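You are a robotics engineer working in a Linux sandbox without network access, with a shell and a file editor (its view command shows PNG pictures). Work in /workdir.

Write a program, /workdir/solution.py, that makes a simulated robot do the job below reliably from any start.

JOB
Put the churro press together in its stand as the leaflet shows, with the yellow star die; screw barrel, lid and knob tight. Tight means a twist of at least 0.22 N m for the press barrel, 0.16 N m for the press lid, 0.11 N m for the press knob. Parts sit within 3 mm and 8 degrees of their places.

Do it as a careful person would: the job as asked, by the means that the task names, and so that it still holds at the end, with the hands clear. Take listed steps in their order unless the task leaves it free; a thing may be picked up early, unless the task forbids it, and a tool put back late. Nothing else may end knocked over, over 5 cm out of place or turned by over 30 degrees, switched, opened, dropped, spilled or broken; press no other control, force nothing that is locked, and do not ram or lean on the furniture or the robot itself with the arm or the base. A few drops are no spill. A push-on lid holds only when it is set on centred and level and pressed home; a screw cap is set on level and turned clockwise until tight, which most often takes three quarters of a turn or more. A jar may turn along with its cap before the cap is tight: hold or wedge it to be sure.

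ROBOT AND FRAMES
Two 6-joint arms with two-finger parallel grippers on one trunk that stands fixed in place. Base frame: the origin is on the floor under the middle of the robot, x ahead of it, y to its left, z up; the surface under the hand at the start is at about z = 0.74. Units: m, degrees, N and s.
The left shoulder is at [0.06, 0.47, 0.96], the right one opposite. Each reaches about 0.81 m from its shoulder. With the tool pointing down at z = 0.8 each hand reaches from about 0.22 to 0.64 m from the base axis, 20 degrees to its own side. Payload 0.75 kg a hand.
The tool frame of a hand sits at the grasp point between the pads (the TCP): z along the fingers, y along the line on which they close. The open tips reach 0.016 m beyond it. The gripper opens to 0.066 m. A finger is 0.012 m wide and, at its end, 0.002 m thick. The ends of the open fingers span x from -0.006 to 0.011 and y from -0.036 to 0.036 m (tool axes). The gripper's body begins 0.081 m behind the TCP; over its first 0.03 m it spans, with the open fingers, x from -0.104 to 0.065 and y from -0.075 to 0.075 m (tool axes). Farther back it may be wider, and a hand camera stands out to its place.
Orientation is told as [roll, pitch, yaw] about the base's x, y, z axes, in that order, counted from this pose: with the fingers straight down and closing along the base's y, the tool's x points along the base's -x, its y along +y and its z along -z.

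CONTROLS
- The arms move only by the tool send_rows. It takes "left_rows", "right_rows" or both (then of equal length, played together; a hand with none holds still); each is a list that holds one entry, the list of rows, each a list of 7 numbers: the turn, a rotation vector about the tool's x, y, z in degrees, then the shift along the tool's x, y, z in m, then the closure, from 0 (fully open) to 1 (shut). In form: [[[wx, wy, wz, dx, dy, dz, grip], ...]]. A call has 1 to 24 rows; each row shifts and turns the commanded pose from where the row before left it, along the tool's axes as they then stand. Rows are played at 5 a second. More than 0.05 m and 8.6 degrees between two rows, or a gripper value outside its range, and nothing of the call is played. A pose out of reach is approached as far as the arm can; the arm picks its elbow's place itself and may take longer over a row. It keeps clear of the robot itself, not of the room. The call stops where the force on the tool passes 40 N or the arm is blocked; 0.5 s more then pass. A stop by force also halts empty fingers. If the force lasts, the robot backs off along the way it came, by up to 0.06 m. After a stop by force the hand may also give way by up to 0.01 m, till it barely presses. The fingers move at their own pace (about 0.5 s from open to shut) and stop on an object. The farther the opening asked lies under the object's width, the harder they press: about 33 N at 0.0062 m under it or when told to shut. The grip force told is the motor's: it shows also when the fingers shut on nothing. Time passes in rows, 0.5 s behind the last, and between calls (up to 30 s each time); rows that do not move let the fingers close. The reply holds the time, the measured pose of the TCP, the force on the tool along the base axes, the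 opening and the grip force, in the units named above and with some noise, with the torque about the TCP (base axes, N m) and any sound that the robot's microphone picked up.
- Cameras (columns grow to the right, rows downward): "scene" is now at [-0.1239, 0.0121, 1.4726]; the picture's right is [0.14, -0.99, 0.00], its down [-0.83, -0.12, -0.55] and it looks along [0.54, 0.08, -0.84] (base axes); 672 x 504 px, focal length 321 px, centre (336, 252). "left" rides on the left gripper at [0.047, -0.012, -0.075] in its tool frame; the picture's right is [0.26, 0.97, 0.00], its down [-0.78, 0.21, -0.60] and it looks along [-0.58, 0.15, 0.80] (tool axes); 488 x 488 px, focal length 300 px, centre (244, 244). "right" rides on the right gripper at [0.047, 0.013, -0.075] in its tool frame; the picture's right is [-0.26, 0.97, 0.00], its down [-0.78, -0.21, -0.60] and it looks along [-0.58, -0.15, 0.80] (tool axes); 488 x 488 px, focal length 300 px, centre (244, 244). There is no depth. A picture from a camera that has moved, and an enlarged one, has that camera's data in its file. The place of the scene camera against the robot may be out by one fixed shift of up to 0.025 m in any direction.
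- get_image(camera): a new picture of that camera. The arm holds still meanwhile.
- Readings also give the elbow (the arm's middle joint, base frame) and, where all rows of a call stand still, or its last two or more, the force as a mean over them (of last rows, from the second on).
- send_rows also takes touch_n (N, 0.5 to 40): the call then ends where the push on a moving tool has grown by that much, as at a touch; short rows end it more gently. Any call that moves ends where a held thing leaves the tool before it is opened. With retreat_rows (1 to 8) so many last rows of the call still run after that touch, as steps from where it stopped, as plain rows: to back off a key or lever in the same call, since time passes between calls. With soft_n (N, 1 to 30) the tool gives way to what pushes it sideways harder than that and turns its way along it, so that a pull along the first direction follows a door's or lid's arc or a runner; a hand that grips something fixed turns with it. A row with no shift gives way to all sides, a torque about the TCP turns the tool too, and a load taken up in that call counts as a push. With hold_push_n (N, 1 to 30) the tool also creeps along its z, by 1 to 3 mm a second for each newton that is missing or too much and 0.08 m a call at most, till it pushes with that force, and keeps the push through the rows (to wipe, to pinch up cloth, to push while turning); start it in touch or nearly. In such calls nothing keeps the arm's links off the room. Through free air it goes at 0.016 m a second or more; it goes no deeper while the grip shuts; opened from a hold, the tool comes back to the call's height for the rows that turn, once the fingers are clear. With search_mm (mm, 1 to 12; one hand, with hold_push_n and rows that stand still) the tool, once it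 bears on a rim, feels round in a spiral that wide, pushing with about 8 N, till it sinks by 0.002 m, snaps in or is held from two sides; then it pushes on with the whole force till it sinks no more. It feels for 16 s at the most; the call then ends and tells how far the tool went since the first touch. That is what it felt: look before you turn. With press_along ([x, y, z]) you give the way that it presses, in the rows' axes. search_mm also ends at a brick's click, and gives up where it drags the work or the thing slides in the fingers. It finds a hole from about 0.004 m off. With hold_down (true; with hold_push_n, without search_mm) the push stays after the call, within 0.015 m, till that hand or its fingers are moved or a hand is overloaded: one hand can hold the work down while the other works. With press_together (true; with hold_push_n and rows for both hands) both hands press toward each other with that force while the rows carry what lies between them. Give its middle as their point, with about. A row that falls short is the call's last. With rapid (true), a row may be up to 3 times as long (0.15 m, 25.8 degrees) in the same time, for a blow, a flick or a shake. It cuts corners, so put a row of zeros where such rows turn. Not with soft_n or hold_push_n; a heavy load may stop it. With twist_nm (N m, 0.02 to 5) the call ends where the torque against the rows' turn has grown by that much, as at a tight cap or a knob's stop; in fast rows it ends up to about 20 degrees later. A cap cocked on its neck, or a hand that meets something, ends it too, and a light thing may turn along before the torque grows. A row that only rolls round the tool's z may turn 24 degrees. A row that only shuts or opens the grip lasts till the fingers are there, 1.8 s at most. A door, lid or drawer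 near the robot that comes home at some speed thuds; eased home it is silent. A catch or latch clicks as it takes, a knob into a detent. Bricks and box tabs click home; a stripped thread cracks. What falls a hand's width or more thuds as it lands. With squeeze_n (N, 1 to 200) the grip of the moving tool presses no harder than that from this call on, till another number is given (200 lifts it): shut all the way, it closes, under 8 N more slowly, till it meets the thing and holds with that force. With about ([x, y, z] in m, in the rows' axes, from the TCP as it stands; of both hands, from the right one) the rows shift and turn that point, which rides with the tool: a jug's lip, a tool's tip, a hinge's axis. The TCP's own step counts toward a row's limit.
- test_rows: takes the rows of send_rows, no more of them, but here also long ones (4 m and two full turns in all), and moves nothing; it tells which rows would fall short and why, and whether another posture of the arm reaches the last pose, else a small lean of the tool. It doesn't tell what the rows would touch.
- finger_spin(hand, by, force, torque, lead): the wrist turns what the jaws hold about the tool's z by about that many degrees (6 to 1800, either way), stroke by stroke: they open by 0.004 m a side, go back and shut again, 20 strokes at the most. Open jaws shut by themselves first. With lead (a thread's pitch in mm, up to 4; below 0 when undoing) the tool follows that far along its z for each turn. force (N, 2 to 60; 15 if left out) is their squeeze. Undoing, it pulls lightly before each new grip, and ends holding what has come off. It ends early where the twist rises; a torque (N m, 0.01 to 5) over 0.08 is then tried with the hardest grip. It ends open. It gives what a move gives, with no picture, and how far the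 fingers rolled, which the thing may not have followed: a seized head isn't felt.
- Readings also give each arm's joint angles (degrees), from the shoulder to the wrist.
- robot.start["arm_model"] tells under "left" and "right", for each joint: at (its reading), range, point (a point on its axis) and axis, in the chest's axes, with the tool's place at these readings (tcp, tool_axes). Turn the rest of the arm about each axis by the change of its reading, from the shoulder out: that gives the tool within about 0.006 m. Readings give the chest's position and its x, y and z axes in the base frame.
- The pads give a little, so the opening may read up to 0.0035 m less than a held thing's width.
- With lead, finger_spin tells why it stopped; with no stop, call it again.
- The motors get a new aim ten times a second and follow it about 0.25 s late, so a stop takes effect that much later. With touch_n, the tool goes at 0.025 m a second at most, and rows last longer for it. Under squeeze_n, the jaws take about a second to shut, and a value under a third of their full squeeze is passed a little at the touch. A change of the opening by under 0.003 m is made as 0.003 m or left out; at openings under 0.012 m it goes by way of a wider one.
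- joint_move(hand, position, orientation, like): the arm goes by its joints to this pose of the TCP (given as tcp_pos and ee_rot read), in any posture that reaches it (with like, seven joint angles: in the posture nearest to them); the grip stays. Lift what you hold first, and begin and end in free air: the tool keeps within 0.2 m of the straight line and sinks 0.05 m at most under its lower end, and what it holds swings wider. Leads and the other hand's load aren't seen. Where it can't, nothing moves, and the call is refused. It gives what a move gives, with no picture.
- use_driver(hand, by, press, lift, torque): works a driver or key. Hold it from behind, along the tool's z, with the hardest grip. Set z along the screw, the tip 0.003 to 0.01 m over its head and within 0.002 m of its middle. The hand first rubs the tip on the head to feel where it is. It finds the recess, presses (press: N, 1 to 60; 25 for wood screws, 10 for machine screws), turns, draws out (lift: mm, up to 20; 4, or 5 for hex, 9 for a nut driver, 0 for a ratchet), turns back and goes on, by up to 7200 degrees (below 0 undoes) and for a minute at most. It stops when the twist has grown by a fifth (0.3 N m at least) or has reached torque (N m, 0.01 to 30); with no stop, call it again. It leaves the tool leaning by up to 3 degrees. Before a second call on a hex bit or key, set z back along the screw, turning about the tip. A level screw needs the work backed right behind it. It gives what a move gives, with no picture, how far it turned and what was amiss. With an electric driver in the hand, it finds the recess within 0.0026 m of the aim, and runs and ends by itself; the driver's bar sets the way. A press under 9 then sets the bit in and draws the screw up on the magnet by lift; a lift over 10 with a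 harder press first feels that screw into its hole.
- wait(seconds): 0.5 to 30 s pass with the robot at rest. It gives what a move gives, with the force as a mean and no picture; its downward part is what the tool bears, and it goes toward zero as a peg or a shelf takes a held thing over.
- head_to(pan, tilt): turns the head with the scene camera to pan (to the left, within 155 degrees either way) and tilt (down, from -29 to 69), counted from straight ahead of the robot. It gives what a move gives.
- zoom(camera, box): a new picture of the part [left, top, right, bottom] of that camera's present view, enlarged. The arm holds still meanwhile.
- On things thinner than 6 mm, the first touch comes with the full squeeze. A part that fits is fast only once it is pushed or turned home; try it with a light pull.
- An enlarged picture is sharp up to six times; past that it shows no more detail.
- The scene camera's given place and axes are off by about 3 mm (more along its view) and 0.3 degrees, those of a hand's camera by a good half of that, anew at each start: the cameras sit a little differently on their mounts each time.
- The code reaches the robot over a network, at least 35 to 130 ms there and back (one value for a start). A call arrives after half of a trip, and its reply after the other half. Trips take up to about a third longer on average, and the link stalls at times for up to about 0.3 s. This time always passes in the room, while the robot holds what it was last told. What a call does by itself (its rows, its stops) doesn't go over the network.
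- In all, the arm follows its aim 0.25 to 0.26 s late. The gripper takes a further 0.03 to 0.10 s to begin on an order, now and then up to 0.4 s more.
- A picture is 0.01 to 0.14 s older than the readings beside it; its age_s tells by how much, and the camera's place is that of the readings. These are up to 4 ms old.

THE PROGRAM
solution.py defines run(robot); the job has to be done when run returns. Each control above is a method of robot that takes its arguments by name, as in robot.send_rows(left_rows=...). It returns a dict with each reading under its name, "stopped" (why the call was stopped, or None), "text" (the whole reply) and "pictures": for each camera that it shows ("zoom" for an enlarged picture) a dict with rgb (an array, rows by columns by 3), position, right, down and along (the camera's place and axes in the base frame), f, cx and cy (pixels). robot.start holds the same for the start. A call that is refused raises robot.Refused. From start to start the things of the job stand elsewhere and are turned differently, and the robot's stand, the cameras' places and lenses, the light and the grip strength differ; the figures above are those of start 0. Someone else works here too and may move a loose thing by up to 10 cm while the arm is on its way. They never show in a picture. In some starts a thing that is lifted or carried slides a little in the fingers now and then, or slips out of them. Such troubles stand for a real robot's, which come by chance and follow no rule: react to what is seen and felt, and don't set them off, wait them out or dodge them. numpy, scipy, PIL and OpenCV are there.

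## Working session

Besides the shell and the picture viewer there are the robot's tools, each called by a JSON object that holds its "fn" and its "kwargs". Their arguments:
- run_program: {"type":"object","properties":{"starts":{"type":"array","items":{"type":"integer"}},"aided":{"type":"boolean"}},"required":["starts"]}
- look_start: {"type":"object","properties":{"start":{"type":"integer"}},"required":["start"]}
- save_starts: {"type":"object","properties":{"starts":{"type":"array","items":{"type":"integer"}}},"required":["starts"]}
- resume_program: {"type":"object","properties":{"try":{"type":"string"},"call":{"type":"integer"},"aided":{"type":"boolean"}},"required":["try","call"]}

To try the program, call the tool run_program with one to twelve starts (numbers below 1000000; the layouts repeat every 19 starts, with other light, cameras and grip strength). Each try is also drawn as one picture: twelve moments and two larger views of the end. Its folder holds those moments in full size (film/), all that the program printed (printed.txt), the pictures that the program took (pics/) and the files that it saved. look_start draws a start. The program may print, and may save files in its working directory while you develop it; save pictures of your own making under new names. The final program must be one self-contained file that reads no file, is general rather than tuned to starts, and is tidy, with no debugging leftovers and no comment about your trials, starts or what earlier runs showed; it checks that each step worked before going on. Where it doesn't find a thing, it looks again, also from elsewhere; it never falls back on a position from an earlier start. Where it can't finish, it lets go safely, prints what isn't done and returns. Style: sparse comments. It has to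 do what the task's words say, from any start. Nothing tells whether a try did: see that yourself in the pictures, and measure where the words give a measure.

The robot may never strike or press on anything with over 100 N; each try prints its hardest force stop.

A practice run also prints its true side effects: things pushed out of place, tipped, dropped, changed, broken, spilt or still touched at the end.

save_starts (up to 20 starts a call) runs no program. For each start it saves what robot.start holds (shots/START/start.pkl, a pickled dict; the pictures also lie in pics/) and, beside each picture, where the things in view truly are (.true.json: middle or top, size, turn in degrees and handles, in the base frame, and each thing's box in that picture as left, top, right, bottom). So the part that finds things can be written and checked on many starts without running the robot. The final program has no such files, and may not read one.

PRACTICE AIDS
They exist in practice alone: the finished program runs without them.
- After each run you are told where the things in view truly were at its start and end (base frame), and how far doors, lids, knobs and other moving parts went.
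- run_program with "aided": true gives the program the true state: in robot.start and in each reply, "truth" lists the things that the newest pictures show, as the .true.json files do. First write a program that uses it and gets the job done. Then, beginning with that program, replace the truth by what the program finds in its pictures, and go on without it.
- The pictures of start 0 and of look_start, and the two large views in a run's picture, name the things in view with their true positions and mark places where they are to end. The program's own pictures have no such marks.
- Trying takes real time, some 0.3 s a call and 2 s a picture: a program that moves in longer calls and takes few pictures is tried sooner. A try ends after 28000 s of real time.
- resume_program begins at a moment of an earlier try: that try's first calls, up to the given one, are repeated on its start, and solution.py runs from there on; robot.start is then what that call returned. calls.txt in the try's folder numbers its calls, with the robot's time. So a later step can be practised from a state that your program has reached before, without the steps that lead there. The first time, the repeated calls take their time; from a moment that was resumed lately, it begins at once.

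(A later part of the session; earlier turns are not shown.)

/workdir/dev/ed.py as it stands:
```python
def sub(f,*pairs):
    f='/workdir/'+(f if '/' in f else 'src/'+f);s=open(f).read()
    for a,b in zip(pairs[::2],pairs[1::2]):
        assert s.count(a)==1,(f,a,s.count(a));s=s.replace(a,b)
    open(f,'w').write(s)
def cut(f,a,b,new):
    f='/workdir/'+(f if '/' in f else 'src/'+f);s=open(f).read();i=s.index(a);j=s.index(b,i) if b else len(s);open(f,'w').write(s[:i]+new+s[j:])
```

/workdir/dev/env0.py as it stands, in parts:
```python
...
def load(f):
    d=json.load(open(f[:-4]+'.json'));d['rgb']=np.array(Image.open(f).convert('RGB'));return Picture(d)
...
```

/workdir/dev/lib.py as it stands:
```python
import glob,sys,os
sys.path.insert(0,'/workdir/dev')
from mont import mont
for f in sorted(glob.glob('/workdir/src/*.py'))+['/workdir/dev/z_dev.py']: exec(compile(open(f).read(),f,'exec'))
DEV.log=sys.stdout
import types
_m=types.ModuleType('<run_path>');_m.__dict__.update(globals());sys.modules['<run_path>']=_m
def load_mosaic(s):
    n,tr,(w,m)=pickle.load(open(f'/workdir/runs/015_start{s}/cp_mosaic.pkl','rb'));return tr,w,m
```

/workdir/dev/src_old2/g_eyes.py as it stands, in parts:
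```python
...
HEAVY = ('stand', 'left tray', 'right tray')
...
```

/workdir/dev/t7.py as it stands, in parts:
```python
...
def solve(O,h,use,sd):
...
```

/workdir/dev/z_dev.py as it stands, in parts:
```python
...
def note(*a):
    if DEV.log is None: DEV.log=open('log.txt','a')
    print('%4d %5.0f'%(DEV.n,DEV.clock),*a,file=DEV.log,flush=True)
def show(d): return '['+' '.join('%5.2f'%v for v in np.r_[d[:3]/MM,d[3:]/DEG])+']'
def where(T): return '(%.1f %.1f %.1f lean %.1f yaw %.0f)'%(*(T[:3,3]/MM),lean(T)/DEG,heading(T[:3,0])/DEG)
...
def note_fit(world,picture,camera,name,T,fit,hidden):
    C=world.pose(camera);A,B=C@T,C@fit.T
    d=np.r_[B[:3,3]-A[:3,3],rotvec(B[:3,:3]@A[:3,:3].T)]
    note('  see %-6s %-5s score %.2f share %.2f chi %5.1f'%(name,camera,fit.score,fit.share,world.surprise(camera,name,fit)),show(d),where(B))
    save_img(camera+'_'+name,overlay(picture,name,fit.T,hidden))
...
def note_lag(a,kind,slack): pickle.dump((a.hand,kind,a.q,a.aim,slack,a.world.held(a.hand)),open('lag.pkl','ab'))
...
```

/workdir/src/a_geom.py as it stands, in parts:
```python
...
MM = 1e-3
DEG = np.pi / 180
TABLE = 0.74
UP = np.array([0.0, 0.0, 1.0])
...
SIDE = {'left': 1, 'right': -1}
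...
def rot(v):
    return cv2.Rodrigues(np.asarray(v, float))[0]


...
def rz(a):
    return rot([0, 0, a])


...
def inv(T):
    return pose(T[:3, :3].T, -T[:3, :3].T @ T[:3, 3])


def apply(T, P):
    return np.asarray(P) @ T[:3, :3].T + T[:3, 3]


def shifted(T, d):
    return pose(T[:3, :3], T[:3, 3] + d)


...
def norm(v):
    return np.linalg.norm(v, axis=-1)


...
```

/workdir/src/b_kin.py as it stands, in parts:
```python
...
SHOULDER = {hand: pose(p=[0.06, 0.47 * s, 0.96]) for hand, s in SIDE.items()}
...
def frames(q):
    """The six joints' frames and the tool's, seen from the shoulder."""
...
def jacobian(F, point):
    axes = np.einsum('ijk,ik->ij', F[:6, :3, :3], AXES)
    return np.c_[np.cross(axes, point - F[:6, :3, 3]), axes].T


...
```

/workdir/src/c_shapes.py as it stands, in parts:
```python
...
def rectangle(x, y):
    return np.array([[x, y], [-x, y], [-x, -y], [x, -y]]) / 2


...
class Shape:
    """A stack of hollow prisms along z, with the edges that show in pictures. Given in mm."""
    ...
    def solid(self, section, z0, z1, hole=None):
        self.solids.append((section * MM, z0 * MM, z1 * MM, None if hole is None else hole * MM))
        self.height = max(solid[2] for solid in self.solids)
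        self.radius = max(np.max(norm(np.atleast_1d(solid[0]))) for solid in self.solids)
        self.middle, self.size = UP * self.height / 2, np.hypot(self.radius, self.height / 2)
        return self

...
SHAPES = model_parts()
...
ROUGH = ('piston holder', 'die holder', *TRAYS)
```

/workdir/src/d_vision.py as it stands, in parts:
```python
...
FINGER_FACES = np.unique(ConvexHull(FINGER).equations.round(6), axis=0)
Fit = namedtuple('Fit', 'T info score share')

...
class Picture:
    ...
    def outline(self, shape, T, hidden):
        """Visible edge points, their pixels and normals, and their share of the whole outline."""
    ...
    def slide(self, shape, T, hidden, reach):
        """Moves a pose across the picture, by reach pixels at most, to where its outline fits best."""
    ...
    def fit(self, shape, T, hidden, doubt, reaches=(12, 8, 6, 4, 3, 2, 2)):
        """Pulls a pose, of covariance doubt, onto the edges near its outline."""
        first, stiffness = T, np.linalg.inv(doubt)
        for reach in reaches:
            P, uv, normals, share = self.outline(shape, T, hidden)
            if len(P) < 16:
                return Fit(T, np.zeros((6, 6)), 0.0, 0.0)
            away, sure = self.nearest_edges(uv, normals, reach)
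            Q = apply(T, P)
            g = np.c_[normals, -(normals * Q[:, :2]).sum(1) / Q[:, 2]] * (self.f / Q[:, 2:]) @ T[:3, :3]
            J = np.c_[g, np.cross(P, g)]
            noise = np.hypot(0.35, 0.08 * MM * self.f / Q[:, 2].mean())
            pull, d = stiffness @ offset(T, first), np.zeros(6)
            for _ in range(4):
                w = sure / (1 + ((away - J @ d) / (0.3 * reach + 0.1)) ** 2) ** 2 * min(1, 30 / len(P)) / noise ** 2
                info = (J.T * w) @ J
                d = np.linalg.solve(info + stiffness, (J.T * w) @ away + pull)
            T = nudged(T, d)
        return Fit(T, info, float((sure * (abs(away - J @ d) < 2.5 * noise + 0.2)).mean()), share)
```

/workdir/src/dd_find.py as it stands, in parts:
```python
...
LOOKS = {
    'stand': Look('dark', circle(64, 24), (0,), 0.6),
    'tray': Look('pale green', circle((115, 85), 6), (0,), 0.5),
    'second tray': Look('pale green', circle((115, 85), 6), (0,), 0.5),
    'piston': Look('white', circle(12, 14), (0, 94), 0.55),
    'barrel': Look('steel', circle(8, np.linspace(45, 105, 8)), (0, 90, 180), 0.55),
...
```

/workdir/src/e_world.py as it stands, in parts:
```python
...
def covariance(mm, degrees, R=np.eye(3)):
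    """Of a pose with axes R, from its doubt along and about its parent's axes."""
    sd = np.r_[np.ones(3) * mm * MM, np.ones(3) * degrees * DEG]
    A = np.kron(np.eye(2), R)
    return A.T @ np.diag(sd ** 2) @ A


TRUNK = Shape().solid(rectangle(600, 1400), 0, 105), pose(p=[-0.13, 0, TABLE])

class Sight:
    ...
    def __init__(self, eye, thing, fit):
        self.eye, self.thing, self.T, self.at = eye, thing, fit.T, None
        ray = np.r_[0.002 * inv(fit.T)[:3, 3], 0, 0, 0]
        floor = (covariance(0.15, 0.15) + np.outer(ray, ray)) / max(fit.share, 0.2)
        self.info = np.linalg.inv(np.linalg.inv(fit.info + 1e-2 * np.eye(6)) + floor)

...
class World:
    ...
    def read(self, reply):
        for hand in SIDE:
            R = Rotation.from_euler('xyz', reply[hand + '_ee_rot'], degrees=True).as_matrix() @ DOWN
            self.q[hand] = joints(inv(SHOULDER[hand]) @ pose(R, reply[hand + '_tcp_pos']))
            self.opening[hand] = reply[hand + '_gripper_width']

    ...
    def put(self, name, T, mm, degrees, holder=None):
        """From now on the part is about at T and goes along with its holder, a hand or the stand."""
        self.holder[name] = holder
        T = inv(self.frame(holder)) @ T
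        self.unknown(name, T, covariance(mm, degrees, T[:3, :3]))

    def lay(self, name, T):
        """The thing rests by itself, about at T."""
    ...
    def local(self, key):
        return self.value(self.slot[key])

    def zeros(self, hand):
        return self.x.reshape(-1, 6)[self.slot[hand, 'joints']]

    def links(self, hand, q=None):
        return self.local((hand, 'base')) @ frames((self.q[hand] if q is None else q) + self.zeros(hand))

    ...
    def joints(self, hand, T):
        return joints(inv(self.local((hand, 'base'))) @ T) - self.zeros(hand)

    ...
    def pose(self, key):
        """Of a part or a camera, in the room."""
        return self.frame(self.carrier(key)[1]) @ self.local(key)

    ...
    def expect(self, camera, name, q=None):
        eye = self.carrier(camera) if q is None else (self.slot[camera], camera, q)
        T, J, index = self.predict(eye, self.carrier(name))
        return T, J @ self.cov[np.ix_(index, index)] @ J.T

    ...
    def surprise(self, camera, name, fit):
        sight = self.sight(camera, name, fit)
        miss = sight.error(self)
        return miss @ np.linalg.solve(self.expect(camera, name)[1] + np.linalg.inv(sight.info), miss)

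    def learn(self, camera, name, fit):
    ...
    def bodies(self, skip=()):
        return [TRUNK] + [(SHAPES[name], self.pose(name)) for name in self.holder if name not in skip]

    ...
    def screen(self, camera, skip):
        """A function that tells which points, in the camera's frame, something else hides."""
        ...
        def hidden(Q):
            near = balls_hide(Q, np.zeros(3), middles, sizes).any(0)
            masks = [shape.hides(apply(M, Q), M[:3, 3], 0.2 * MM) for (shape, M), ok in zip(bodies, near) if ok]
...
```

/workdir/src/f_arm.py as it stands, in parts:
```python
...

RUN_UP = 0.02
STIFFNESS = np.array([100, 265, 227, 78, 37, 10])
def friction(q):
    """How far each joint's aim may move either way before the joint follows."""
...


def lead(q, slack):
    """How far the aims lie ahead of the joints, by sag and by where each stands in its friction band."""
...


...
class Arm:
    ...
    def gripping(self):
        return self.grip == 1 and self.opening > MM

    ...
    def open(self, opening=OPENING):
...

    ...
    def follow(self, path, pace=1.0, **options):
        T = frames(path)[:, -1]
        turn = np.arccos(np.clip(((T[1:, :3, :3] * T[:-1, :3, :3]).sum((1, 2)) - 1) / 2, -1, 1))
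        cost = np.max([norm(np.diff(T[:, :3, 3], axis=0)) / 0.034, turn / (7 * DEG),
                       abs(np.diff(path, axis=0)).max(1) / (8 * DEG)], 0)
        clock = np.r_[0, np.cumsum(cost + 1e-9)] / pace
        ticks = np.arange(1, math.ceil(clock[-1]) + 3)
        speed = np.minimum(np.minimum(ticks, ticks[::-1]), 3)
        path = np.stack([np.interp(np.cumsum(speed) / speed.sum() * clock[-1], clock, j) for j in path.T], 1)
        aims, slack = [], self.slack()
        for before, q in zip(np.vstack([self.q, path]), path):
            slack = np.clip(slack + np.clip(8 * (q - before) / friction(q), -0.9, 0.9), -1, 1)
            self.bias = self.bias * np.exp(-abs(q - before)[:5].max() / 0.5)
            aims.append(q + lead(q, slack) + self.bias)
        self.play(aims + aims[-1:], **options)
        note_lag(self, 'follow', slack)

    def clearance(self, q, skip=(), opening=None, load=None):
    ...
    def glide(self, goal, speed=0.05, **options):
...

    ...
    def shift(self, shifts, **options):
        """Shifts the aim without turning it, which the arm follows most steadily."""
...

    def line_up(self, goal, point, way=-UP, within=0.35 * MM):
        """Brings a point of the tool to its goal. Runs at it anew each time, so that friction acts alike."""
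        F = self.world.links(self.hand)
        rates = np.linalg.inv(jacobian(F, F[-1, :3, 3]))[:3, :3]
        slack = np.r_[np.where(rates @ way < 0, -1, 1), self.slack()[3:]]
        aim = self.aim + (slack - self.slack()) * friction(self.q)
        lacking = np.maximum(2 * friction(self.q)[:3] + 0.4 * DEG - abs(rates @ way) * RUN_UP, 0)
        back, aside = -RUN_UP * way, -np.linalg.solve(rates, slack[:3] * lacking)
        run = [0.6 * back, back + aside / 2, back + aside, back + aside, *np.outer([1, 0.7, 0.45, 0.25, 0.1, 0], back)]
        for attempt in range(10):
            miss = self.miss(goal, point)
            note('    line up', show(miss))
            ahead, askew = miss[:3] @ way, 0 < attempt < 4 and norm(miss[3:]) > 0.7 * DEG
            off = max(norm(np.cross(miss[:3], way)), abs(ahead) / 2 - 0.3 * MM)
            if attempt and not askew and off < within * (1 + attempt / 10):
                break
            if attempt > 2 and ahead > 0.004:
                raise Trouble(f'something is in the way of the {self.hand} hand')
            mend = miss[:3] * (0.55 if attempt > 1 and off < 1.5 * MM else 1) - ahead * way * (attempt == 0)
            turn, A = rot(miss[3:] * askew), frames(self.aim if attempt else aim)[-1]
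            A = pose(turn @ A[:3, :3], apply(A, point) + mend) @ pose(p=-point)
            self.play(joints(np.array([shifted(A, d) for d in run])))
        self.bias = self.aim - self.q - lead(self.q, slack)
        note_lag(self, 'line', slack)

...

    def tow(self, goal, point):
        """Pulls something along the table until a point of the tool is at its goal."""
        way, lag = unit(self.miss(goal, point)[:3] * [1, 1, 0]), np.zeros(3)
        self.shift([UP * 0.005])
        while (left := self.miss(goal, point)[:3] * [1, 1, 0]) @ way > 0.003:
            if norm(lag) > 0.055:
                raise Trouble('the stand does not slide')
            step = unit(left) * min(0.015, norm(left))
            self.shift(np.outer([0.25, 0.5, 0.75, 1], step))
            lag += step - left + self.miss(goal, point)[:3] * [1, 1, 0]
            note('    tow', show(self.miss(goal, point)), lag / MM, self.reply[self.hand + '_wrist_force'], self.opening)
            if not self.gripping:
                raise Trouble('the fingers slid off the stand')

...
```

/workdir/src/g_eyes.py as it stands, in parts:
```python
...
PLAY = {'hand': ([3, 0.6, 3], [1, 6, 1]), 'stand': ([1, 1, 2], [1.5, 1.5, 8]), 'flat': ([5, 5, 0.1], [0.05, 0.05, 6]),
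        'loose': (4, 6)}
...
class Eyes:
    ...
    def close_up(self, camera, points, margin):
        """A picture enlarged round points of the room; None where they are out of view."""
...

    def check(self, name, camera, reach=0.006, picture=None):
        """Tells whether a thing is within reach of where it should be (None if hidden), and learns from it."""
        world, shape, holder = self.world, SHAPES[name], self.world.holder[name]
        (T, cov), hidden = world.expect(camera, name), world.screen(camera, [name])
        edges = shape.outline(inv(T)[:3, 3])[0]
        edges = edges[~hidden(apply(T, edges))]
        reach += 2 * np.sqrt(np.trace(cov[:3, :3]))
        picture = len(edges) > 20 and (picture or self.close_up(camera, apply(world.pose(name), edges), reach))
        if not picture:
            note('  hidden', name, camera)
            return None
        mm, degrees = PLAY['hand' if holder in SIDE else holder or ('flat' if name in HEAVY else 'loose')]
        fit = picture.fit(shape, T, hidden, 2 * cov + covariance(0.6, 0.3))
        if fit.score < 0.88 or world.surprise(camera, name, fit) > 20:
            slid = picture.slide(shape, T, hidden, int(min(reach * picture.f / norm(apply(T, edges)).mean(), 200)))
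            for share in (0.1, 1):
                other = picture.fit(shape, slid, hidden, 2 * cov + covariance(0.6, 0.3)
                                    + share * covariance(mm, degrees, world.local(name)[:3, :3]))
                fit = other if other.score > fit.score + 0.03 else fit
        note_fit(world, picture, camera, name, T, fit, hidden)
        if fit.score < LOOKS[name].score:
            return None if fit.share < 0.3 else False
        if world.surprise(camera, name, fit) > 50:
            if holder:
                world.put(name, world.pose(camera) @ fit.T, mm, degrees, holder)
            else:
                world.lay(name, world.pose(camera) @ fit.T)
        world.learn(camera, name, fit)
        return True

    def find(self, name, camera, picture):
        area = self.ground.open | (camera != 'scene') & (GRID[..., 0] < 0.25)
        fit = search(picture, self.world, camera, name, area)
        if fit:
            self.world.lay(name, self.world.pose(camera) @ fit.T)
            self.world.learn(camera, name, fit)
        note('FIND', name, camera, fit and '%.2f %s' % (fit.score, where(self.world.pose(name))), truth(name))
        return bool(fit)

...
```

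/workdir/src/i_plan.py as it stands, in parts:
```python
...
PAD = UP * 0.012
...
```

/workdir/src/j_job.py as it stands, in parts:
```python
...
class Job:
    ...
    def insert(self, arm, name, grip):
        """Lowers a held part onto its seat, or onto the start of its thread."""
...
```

```bash
cd /workdir && cat > /tmp/e1.py <<'EOF'
import sys;sys.path.insert(0,'/workdir/dev')
from ed import *
cut('f_arm.py','    def line_up(','    def tow(','''    def line_up(self, goal, point, way=-UP, within=0.6 * MM):
        """Puts a point of the tool on a line through its goal. Runs at it anew each time, so that friction acts alike."""
        self.glide(goal)
        F = self.world.links(self.hand)
        rates = np.linalg.inv(jacobian(F, F[-1, :3, 3]))[:3, :3]
        slack = np.r_[np.where(rates @ way < 0, -1, 1), self.slack()[3:]]
        aim = self.aim + (slack - self.slack()) * friction(self.q)
        lacking = np.maximum(2 * friction(self.q)[:3] + 0.4 * DEG - abs(rates @ way) * RUN_UP, 0)
        back, aside = -RUN_UP * way, -np.linalg.solve(rates, slack[:3] * lacking)
        run = [0.6 * back, back + aside / 2, back + aside, back + aside, *np.outer([1, 0.7, 0.45, 0.25, 0.1, 0], back)]
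        for attempt in range(8):
            miss = self.miss(goal, point)
            note('    line up', show(miss))
            ahead, askew = miss[:3] @ way, 0 < attempt < 4 and norm(miss[3:]) > 0.7 * DEG
            off = miss[:3] - ahead * way
            if attempt and not askew and norm(off) < within * (1 + attempt / 10):
                break
            mend = off * (0.6 if attempt > 1 and norm(off) < 1.5 * MM else 1) + way * min(ahead + 0.002, 0)
            turn, A = rot(miss[3:] * askew), frames(self.aim if attempt else aim)[-1]
            A = pose(turn @ A[:3, :3], apply(A, point) + mend) @ pose(p=-point)
            self.play(joints(np.array([shifted(A, d) for d in run])))
        self.bias = self.aim - self.q - lead(self.q, slack)

    def lower(self, goal, point, way=-UP, step=1.5 * MM, push=4 * MM):
        """Goes on to goal in small steps, unless it comes to bear on something. Gives the way that is left."""
        pushed, miss = 0.0, self.miss(goal, point)[:3]
        while (left := miss @ way) > step / 4 and pushed < push + step / 4:
            meant = min(step, left)
            self.shift([way * meant + (miss - left * way) * (0.35 if pushed < 2 * MM else 0.2)])
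            miss = self.miss(goal, point)[:3]
            pushed = max(0.0, pushed + meant - 1.3 * max(left - miss @ way, 0))
            note('    lower', show(self.miss(goal, point)), 'pushed %.1f' % (pushed / MM), self.reply[self.hand + '_wrist_force'])
        return left

''')
sub('f_arm.py','RUN_UP = 0.02','RUN_UP = 0.017','self.opening > MM','self.opening > 0.55 * MM',"        note_lag(self, 'follow', slack)\n",'')

sub('d_vision.py',"'T info score share'","'T info score share blur'","np.zeros((6, 6)), 0.0, 0.0)","np.zeros((6, 6)), 0.0, 0.0, MM)",
"        return Fit(T, info, float((sure * (abs(away - J @ d) < 2.5 * noise + 0.2)).mean()), share)",
"""        score = (sure * (abs(away - J @ d) < 2.5 * noise + 0.2)).mean()
        return Fit(T, info, score, share, noise * Q[:, 2].mean() / self.f / shape.size)""")
sub('e_world.py',"np.r_[0.002 * inv(fit.T)[:3, 3], 0, 0, 0]","np.r_[max(0.002, 0.8 * fit.blur) * inv(fit.T)[:3, 3], 0, 0, 0]",
"TRUNK = Shape().solid(rectangle(600, 1400), 0, 105), pose(p=[-0.13, 0, TABLE])",
"""TRUNK = [(Shape().solid(rectangle(600, 1220), 0, 102), pose(p=[-0.13, 0, TABLE]))] + [
    (Shape().solid(88, 90, 165).solid(62, 90, 260), pose(p=[*T[:2, 3], TABLE])) for T in SHOULDER.values()]""",
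"return [TRUNK] + [","return TRUNK + [")

cut('g_eyes.py','    def check(','    def find(','''    def variants(self, name, cov):
        """The moves, in its own axes, that a thing may have made unseen."""
        holder = self.world.holder[name]
        if holder in SIDE:
            pad = inv(self.world.local(name)) @ pose(p=PAD)
            swings = [*map(ry, np.radians(range(-60, 61, 5))), *map(rx, np.radians([-15, -8, 8, 15]))]
            return [pad @ pose(R) @ inv(pad) for R in swings]
        if holder and name == 'bar':
            return [pose(rz(a)) for a in np.radians(range(0, 180, 6))]
        if holder:
            return [pose(p=UP * z * MM) for z in (-6, -3, 3, 6)]
        spread, axes = np.linalg.eigh(cov[:3, :3])
        return [pose(p=axes[:, 2] * k * max(np.sqrt(spread[2]), 2 * MM)) for k in (-3, -2, -1, 1, 2, 3)]

    def check(self, name, camera, reach=0.006, picture=None):
        """Tells whether a thing is within reach of where it should be (None if hidden), and learns from it."""
        world, shape, holder = self.world, SHAPES[name], self.world.holder[name]
        (T, cov), hidden = world.expect(camera, name), world.screen(camera, [name])
        edges = shape.outline(inv(T)[:3, 3])[0]
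        edges = edges[~hidden(apply(T, edges))]
        reach += 2 * np.sqrt(np.trace(cov[:3, :3]))
        picture = len(edges) > 20 and (picture or self.close_up(camera, apply(world.pose(name), edges), reach))
        if not picture:
            note('  hidden', name, camera)
            return None
        mm, degrees = PLAY['hand' if holder in SIDE else holder or ('flat' if name in HEAVY else 'loose')]
        doubt, play = 2 * cov + covariance(0.6, 0.3), covariance(mm, degrees, world.local(name)[:3, :3])
        pixels = int(min(min(reach, 0.02) * picture.f / norm(apply(T, edges)).mean(), 160))
        fit = picture.fit(shape, T, hidden, doubt)
        if fit.score < 0.88 or world.surprise(camera, name, fit) > 20:
            slid = picture.slide(shape, T, hidden, pixels)
            for share in (0.1, 1):
                other = picture.fit(shape, slid, hidden, doubt + share * play)
                fit = other if other.score > fit.score + 0.03 else fit
        if fit.score < 0.72 and name not in ROUGH:
            others = [picture.fit(shape, picture.slide(shape, T @ move, hidden, pixels), hidden, doubt + 0.2 * play)
                      for move in self.variants(name, cov)]
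            other = max(others, key=lambda other: other.score * min(other.share, fit.share) ** 0.5)
            note('   variants %.2f -> %.2f share %.2f' % (fit.score, other.score, other.share))
            fit = other if other.score > max(fit.score + 0.08, 0.66) else fit
        note_fit(world, picture, camera, name, T, fit, hidden)
        if fit.score < LOOKS[name].score:
            return None if fit.share < 0.3 else False
        if world.surprise(camera, name, fit) > 50:
            if holder:
                world.put(name, world.pose(camera) @ fit.T, mm, degrees, holder)
            else:
                world.lay(name, world.pose(camera) @ fit.T)
        world.learn(camera, name, fit)
        return True

    def sees(self, name, *cameras, reach=0.006):
        """Looks with each of the cameras."""
        return any([self.check(name, camera, reach) for camera in cameras])

''')
EOF
python3 /tmp/e1.py; grep -n "bar" runs/022_start5/log.txt | tail -3 | cut -c1-200; python3 - <<'EOF'
import sys;sys.path.insert(0,'/workdir/dev')
from lib import *
for s in (5,16):
    n,tr,j=pickle.load(open(f'/workdir/runs/022_start{s}/cp_mount_knob.pkl','rb'));print(s,[(k,tr[k]['yaw'],tr[k]['n']) for k in ('handle bar','press stand','press piston')])
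EOF
grep "screw knob" runs/022_start16/log.txt | awk '{printf "%s:%s ",$5,$7}'; echo; grep "screw knob" runs/022_start5/log.txt | awk '{printf "%s:%s ",$5,$7}'; echo; grep REGRIP runs/022_start16/log.txt | cut -c1-120 | sed -n '1,8p;25,40p'
```

```text
673: 674   953   see bar    scene score 0.97 share 0.78 chi   0.1 [-0.02  0.02  0.10  0.02  0.12  0.02] (373.0 209.8 961.7 lean 0.1 yaw 93)
674: 674   953 SITS bar (0.6 -0.4 221.6 lean 0.0 yaw -1) TRUE@674 [0.374, 0.211, 0.97] y-87 t0
675: 674   953 CHECKPOINT mount_bar 674
5 [('handle bar', -160.0, 929), ('press stand', -86.0, 929), ('press piston', -86.0, 929)]
16 [('handle bar', 67.0, 1427), ('press stand', -89.0, 1427), ('press piston', 117.0, 1427)]
80:-0.02 160:-0.03 240:-0.10 298:0.00 378:-0.05 458:-0.05 538:-0.03 614:-0.10 694:-0.03 774:-0.05 854:-0.07 930:-0.01 1010:-0.03 1090:-0.10 1170:-0.03 1244:-0.02 1324:-0.07 1404:-0.01 1484:-0.04 1560:-0.04 1640:-0.07 1720:-0.02 1800:-0.04 1875:-0.06 1955:-0.02 2035:-0.02 2110:-0.02 2115:-0.04 2120:-0.05 2125:-0.03 2130:-0.05 2135:-0.02 2140:-0.06 2145:-0.03 2150:-0.02 2155:-0.04 2160:-0.02 2165:-0.03 2170:-0.13 2175:-0.10 2180:-0.22 2184:-0.20 2188:-0.20 
80:-0.05 160:-0.05 240:0.01 307:-0.06 387:-0.11 467:-0.04 547:-0.05 622:-0.06 702:-0.05 782:-0.05 862:-0.04 938:-0.01 1018:-0.03 1098:-0.07 1178:-0.03 1253:-0.03 1333:-0.04 1413:-0.06 1493:-0.05 1569:-0.05 1649:-0.03 1729:-0.04 1809:-0.03 1885:-0.06 1965:-0.09 2045:-0.03 2110:-0.05 2115:-0.03 2120:-0.07 2125:-0.03 2130:-0.07 2135:-0.06 2140:-0.06 2145:-0.01 2150:-0.02 2155:-0.04 2160:-0.04 2165:-0.01 2170:-0.06 2175:-0.12 2180:-0.14 2185:-0.15 2190:-0.17 2195:-0.15 2200:-0.14 2205:-0.17 2210:-0.21 2214:-0.16 2219:-0.24 2223:-0.21 2227:-0.18 2232:-0.16 2237:-0.24 2241:-0.24 2245:-0.20 
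 364   564 REGRIP barrel (-0.3 -0.1 61.5 lean 0.1 yaw -133) TRUE@364 [0.285, 0.081, 0.866] y48 t0
 379   594 REGRIP barrel (-0.1 0.3 59.3 lean 0.2 yaw -87) TRUE@379 [0.285, 0.081, 0.864] y94 t0
 393   621 REGRIP barrel (-0.0 0.4 56.9 lean 0.2 yaw -43) TRUE@393 [0.285, 0.081, 0.862] y138 t0
 751  1109 REGRIP lid (-0.1 0.4 177.9 lean 0.0 yaw -104) TRUE@751 [0.284, 0.081, 0.928] y-131 t0
 765  1136 REGRIP lid (0.3 -0.5 177.8 lean 0.2 yaw -58) TRUE@765 [0.285, 0.081, 0.928] y-83 t0
 780  1166 REGRIP lid (-0.1 -1.1 177.9 lean 0.2 yaw -12) TRUE@780 [0.286, 0.081, 0.928] y-29 t0
 839  1224 REGRIP lid (-0.5 -0.6 177.6 lean 0.1 yaw 32) TRUE@839 [0.286, 0.081, 0.928] y15 t0
 880  1268 REGRIP lid (-0.7 0.9 184.5 lean 0.2 yaw -65) TRUE@880 [0.284, 0.08, 0.936] y-75 t0
```

```bash
cd /workdir && python3 - <<'EOF'
import re,numpy as np
np.set_printoptions(precision=3,suppress=True,linewidth=200)
for s in (5,10,12,16):
  t=open(f'runs/022_start{s}/log.txt').read()
  for n in('barrel','lid','knob'):
    m=re.findall(r'screw %s (\d+) twist (\S+) lag (\S+) .*\[(.*),(.*),(.*)\]'%n,t)
    if not m: continue
    A=np.array(m,float);p=np.polyfit(A[:,2],-A[:,1],1);print(s,n,len(A),'fit',p,'res',np.std(np.polyval(p,A[:,2])+A[:,1]).round(3))
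    if n=='knob': print(' lag',A[:,2].round(1));print(' fz',A[::3,5].round());print(' fxy',np.hypot(A[::3,3],A[::3,4]).round())
    elif s!=12: print('  end',A[-9:,0],A[-9:,1],A[-9:,2])
EOF
```

```text
5 barrel 41 fit [0.26 0.04] res 0.06
  end [1100. 1101. 1103. 1104. 1109. 1114. 1116. 1116. 1117.] [-0.47 -0.39 -0.31 -0.1  -0.14 -0.48 -0.59 -0.58 -0.52] [1.49 1.22 1.25 1.07 0.43 1.65 2.16 1.73 1.91]
5 lid 38 fit [0.283 0.071] res 0.045
  end [1085. 1085. 1087. 1088. 1090. 1091. 1093. 1093. 1094.] [-0.42 -0.37 -0.31 -0.35 -0.34 -0.38 -0.58 -0.58 -0.6 ] [1.27 1.3  0.94 0.96 1.19 1.12 1.5  1.72 1.93]
5 knob 55 fit [0.213 0.02 ] res 0.041
 lag [ 0.  -0.   0.2  0.2  0.   0.2 -0.   0.3  0.1  0.2 -0.   0.1  0.   0.1  0.1  0.2  0.4  0.3  0.4  0.4 -0.1  0.2  0.2  0.2  0.3  0.   0.1  0.1  0.1  0.4  0.3  0.   0.   0.2  0.3  0.2  0.1  0.4  0.3
  0.2  0.7  0.5  0.7  0.7  0.7  0.6  1.   0.6  0.8  0.7  0.6  0.6  0.5  0.6  0.5]
 fz [29. 22. 17. 22. 26. 23. 16. 28. 24. 21. 21. 20. 21. 22. 22. 31. 34. 28. 25.]
 fxy [ 9.  4.  6.  4. 10.  7.  3. 11.  8.  5.  6.  5.  7.  5.  5. 11. 14.  6.  1.]
10 barrel 31 fit [ 0.286 -0.08 ] res 0.039
  end [1075. 1080. 1085. 1090. 1092. 1092. 1094. 1094. 1095.] [-0.11 -0.13 -0.2  -0.44 -0.54 -0.43 -0.62 -0.61 -0.6 ] [0.55 0.56 0.97 1.5  1.81 2.03 2.44 2.34 2.55]
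12 barrel 38 fit [ 0.275 -0.121] res 0.053
12 lid 985 fit [ 0.138 -0.041] res 0.042
16 barrel 34 fit [ 0.273 -0.226] res 0.044
  end [1087. 1088. 1090. 1091. 1092. 1092. 1094. 1094. 1095.] [-0.27 -0.34 -0.41 -0.52 -0.55 -0.43 -0.7  -0.75 -0.76] [1.84 2.1  2.47 2.65 2.74 2.75 3.43 3.23 3.48]
16 lid 317 fit [0.107 0.019] res 0.063
  end [1709. 1710. 1711. 1712. 1713. 1714. 1716. 1716. 1717.] [-0.34 -0.38 -0.32 -0.38 -0.33 -0.32 -0.54 -0.58 -0.57] [1.62 1.43 1.47 1.46 1.76 1.56 2.27 2.47 2.68]
16 knob 43 fit [ 0.128 -0.024] res 0.042
 lag [0.7 0.5 0.5 0.4 0.3 0.4 0.4 0.6 0.4 0.6 0.8 0.3 0.3 0.5 0.3 0.6 0.7 0.9 0.8 0.5 0.4 0.7 0.6 0.6 0.5 0.6 0.6 0.7 0.7 0.7 0.7 0.7 0.4 0.6 0.8 0.5 0.4 0.9 0.8 0.9 1.1 1.2 0.9]
 fz [10. 18. 14. 16. 20. 17. 21. 22. 28. 20. 22. 18. 23. 18. 19.]
 fxy [ 0. 10.  3.  3.  8.  4.  7. 12. 13.  3. 10.  4. 11.  2.  2.]
```

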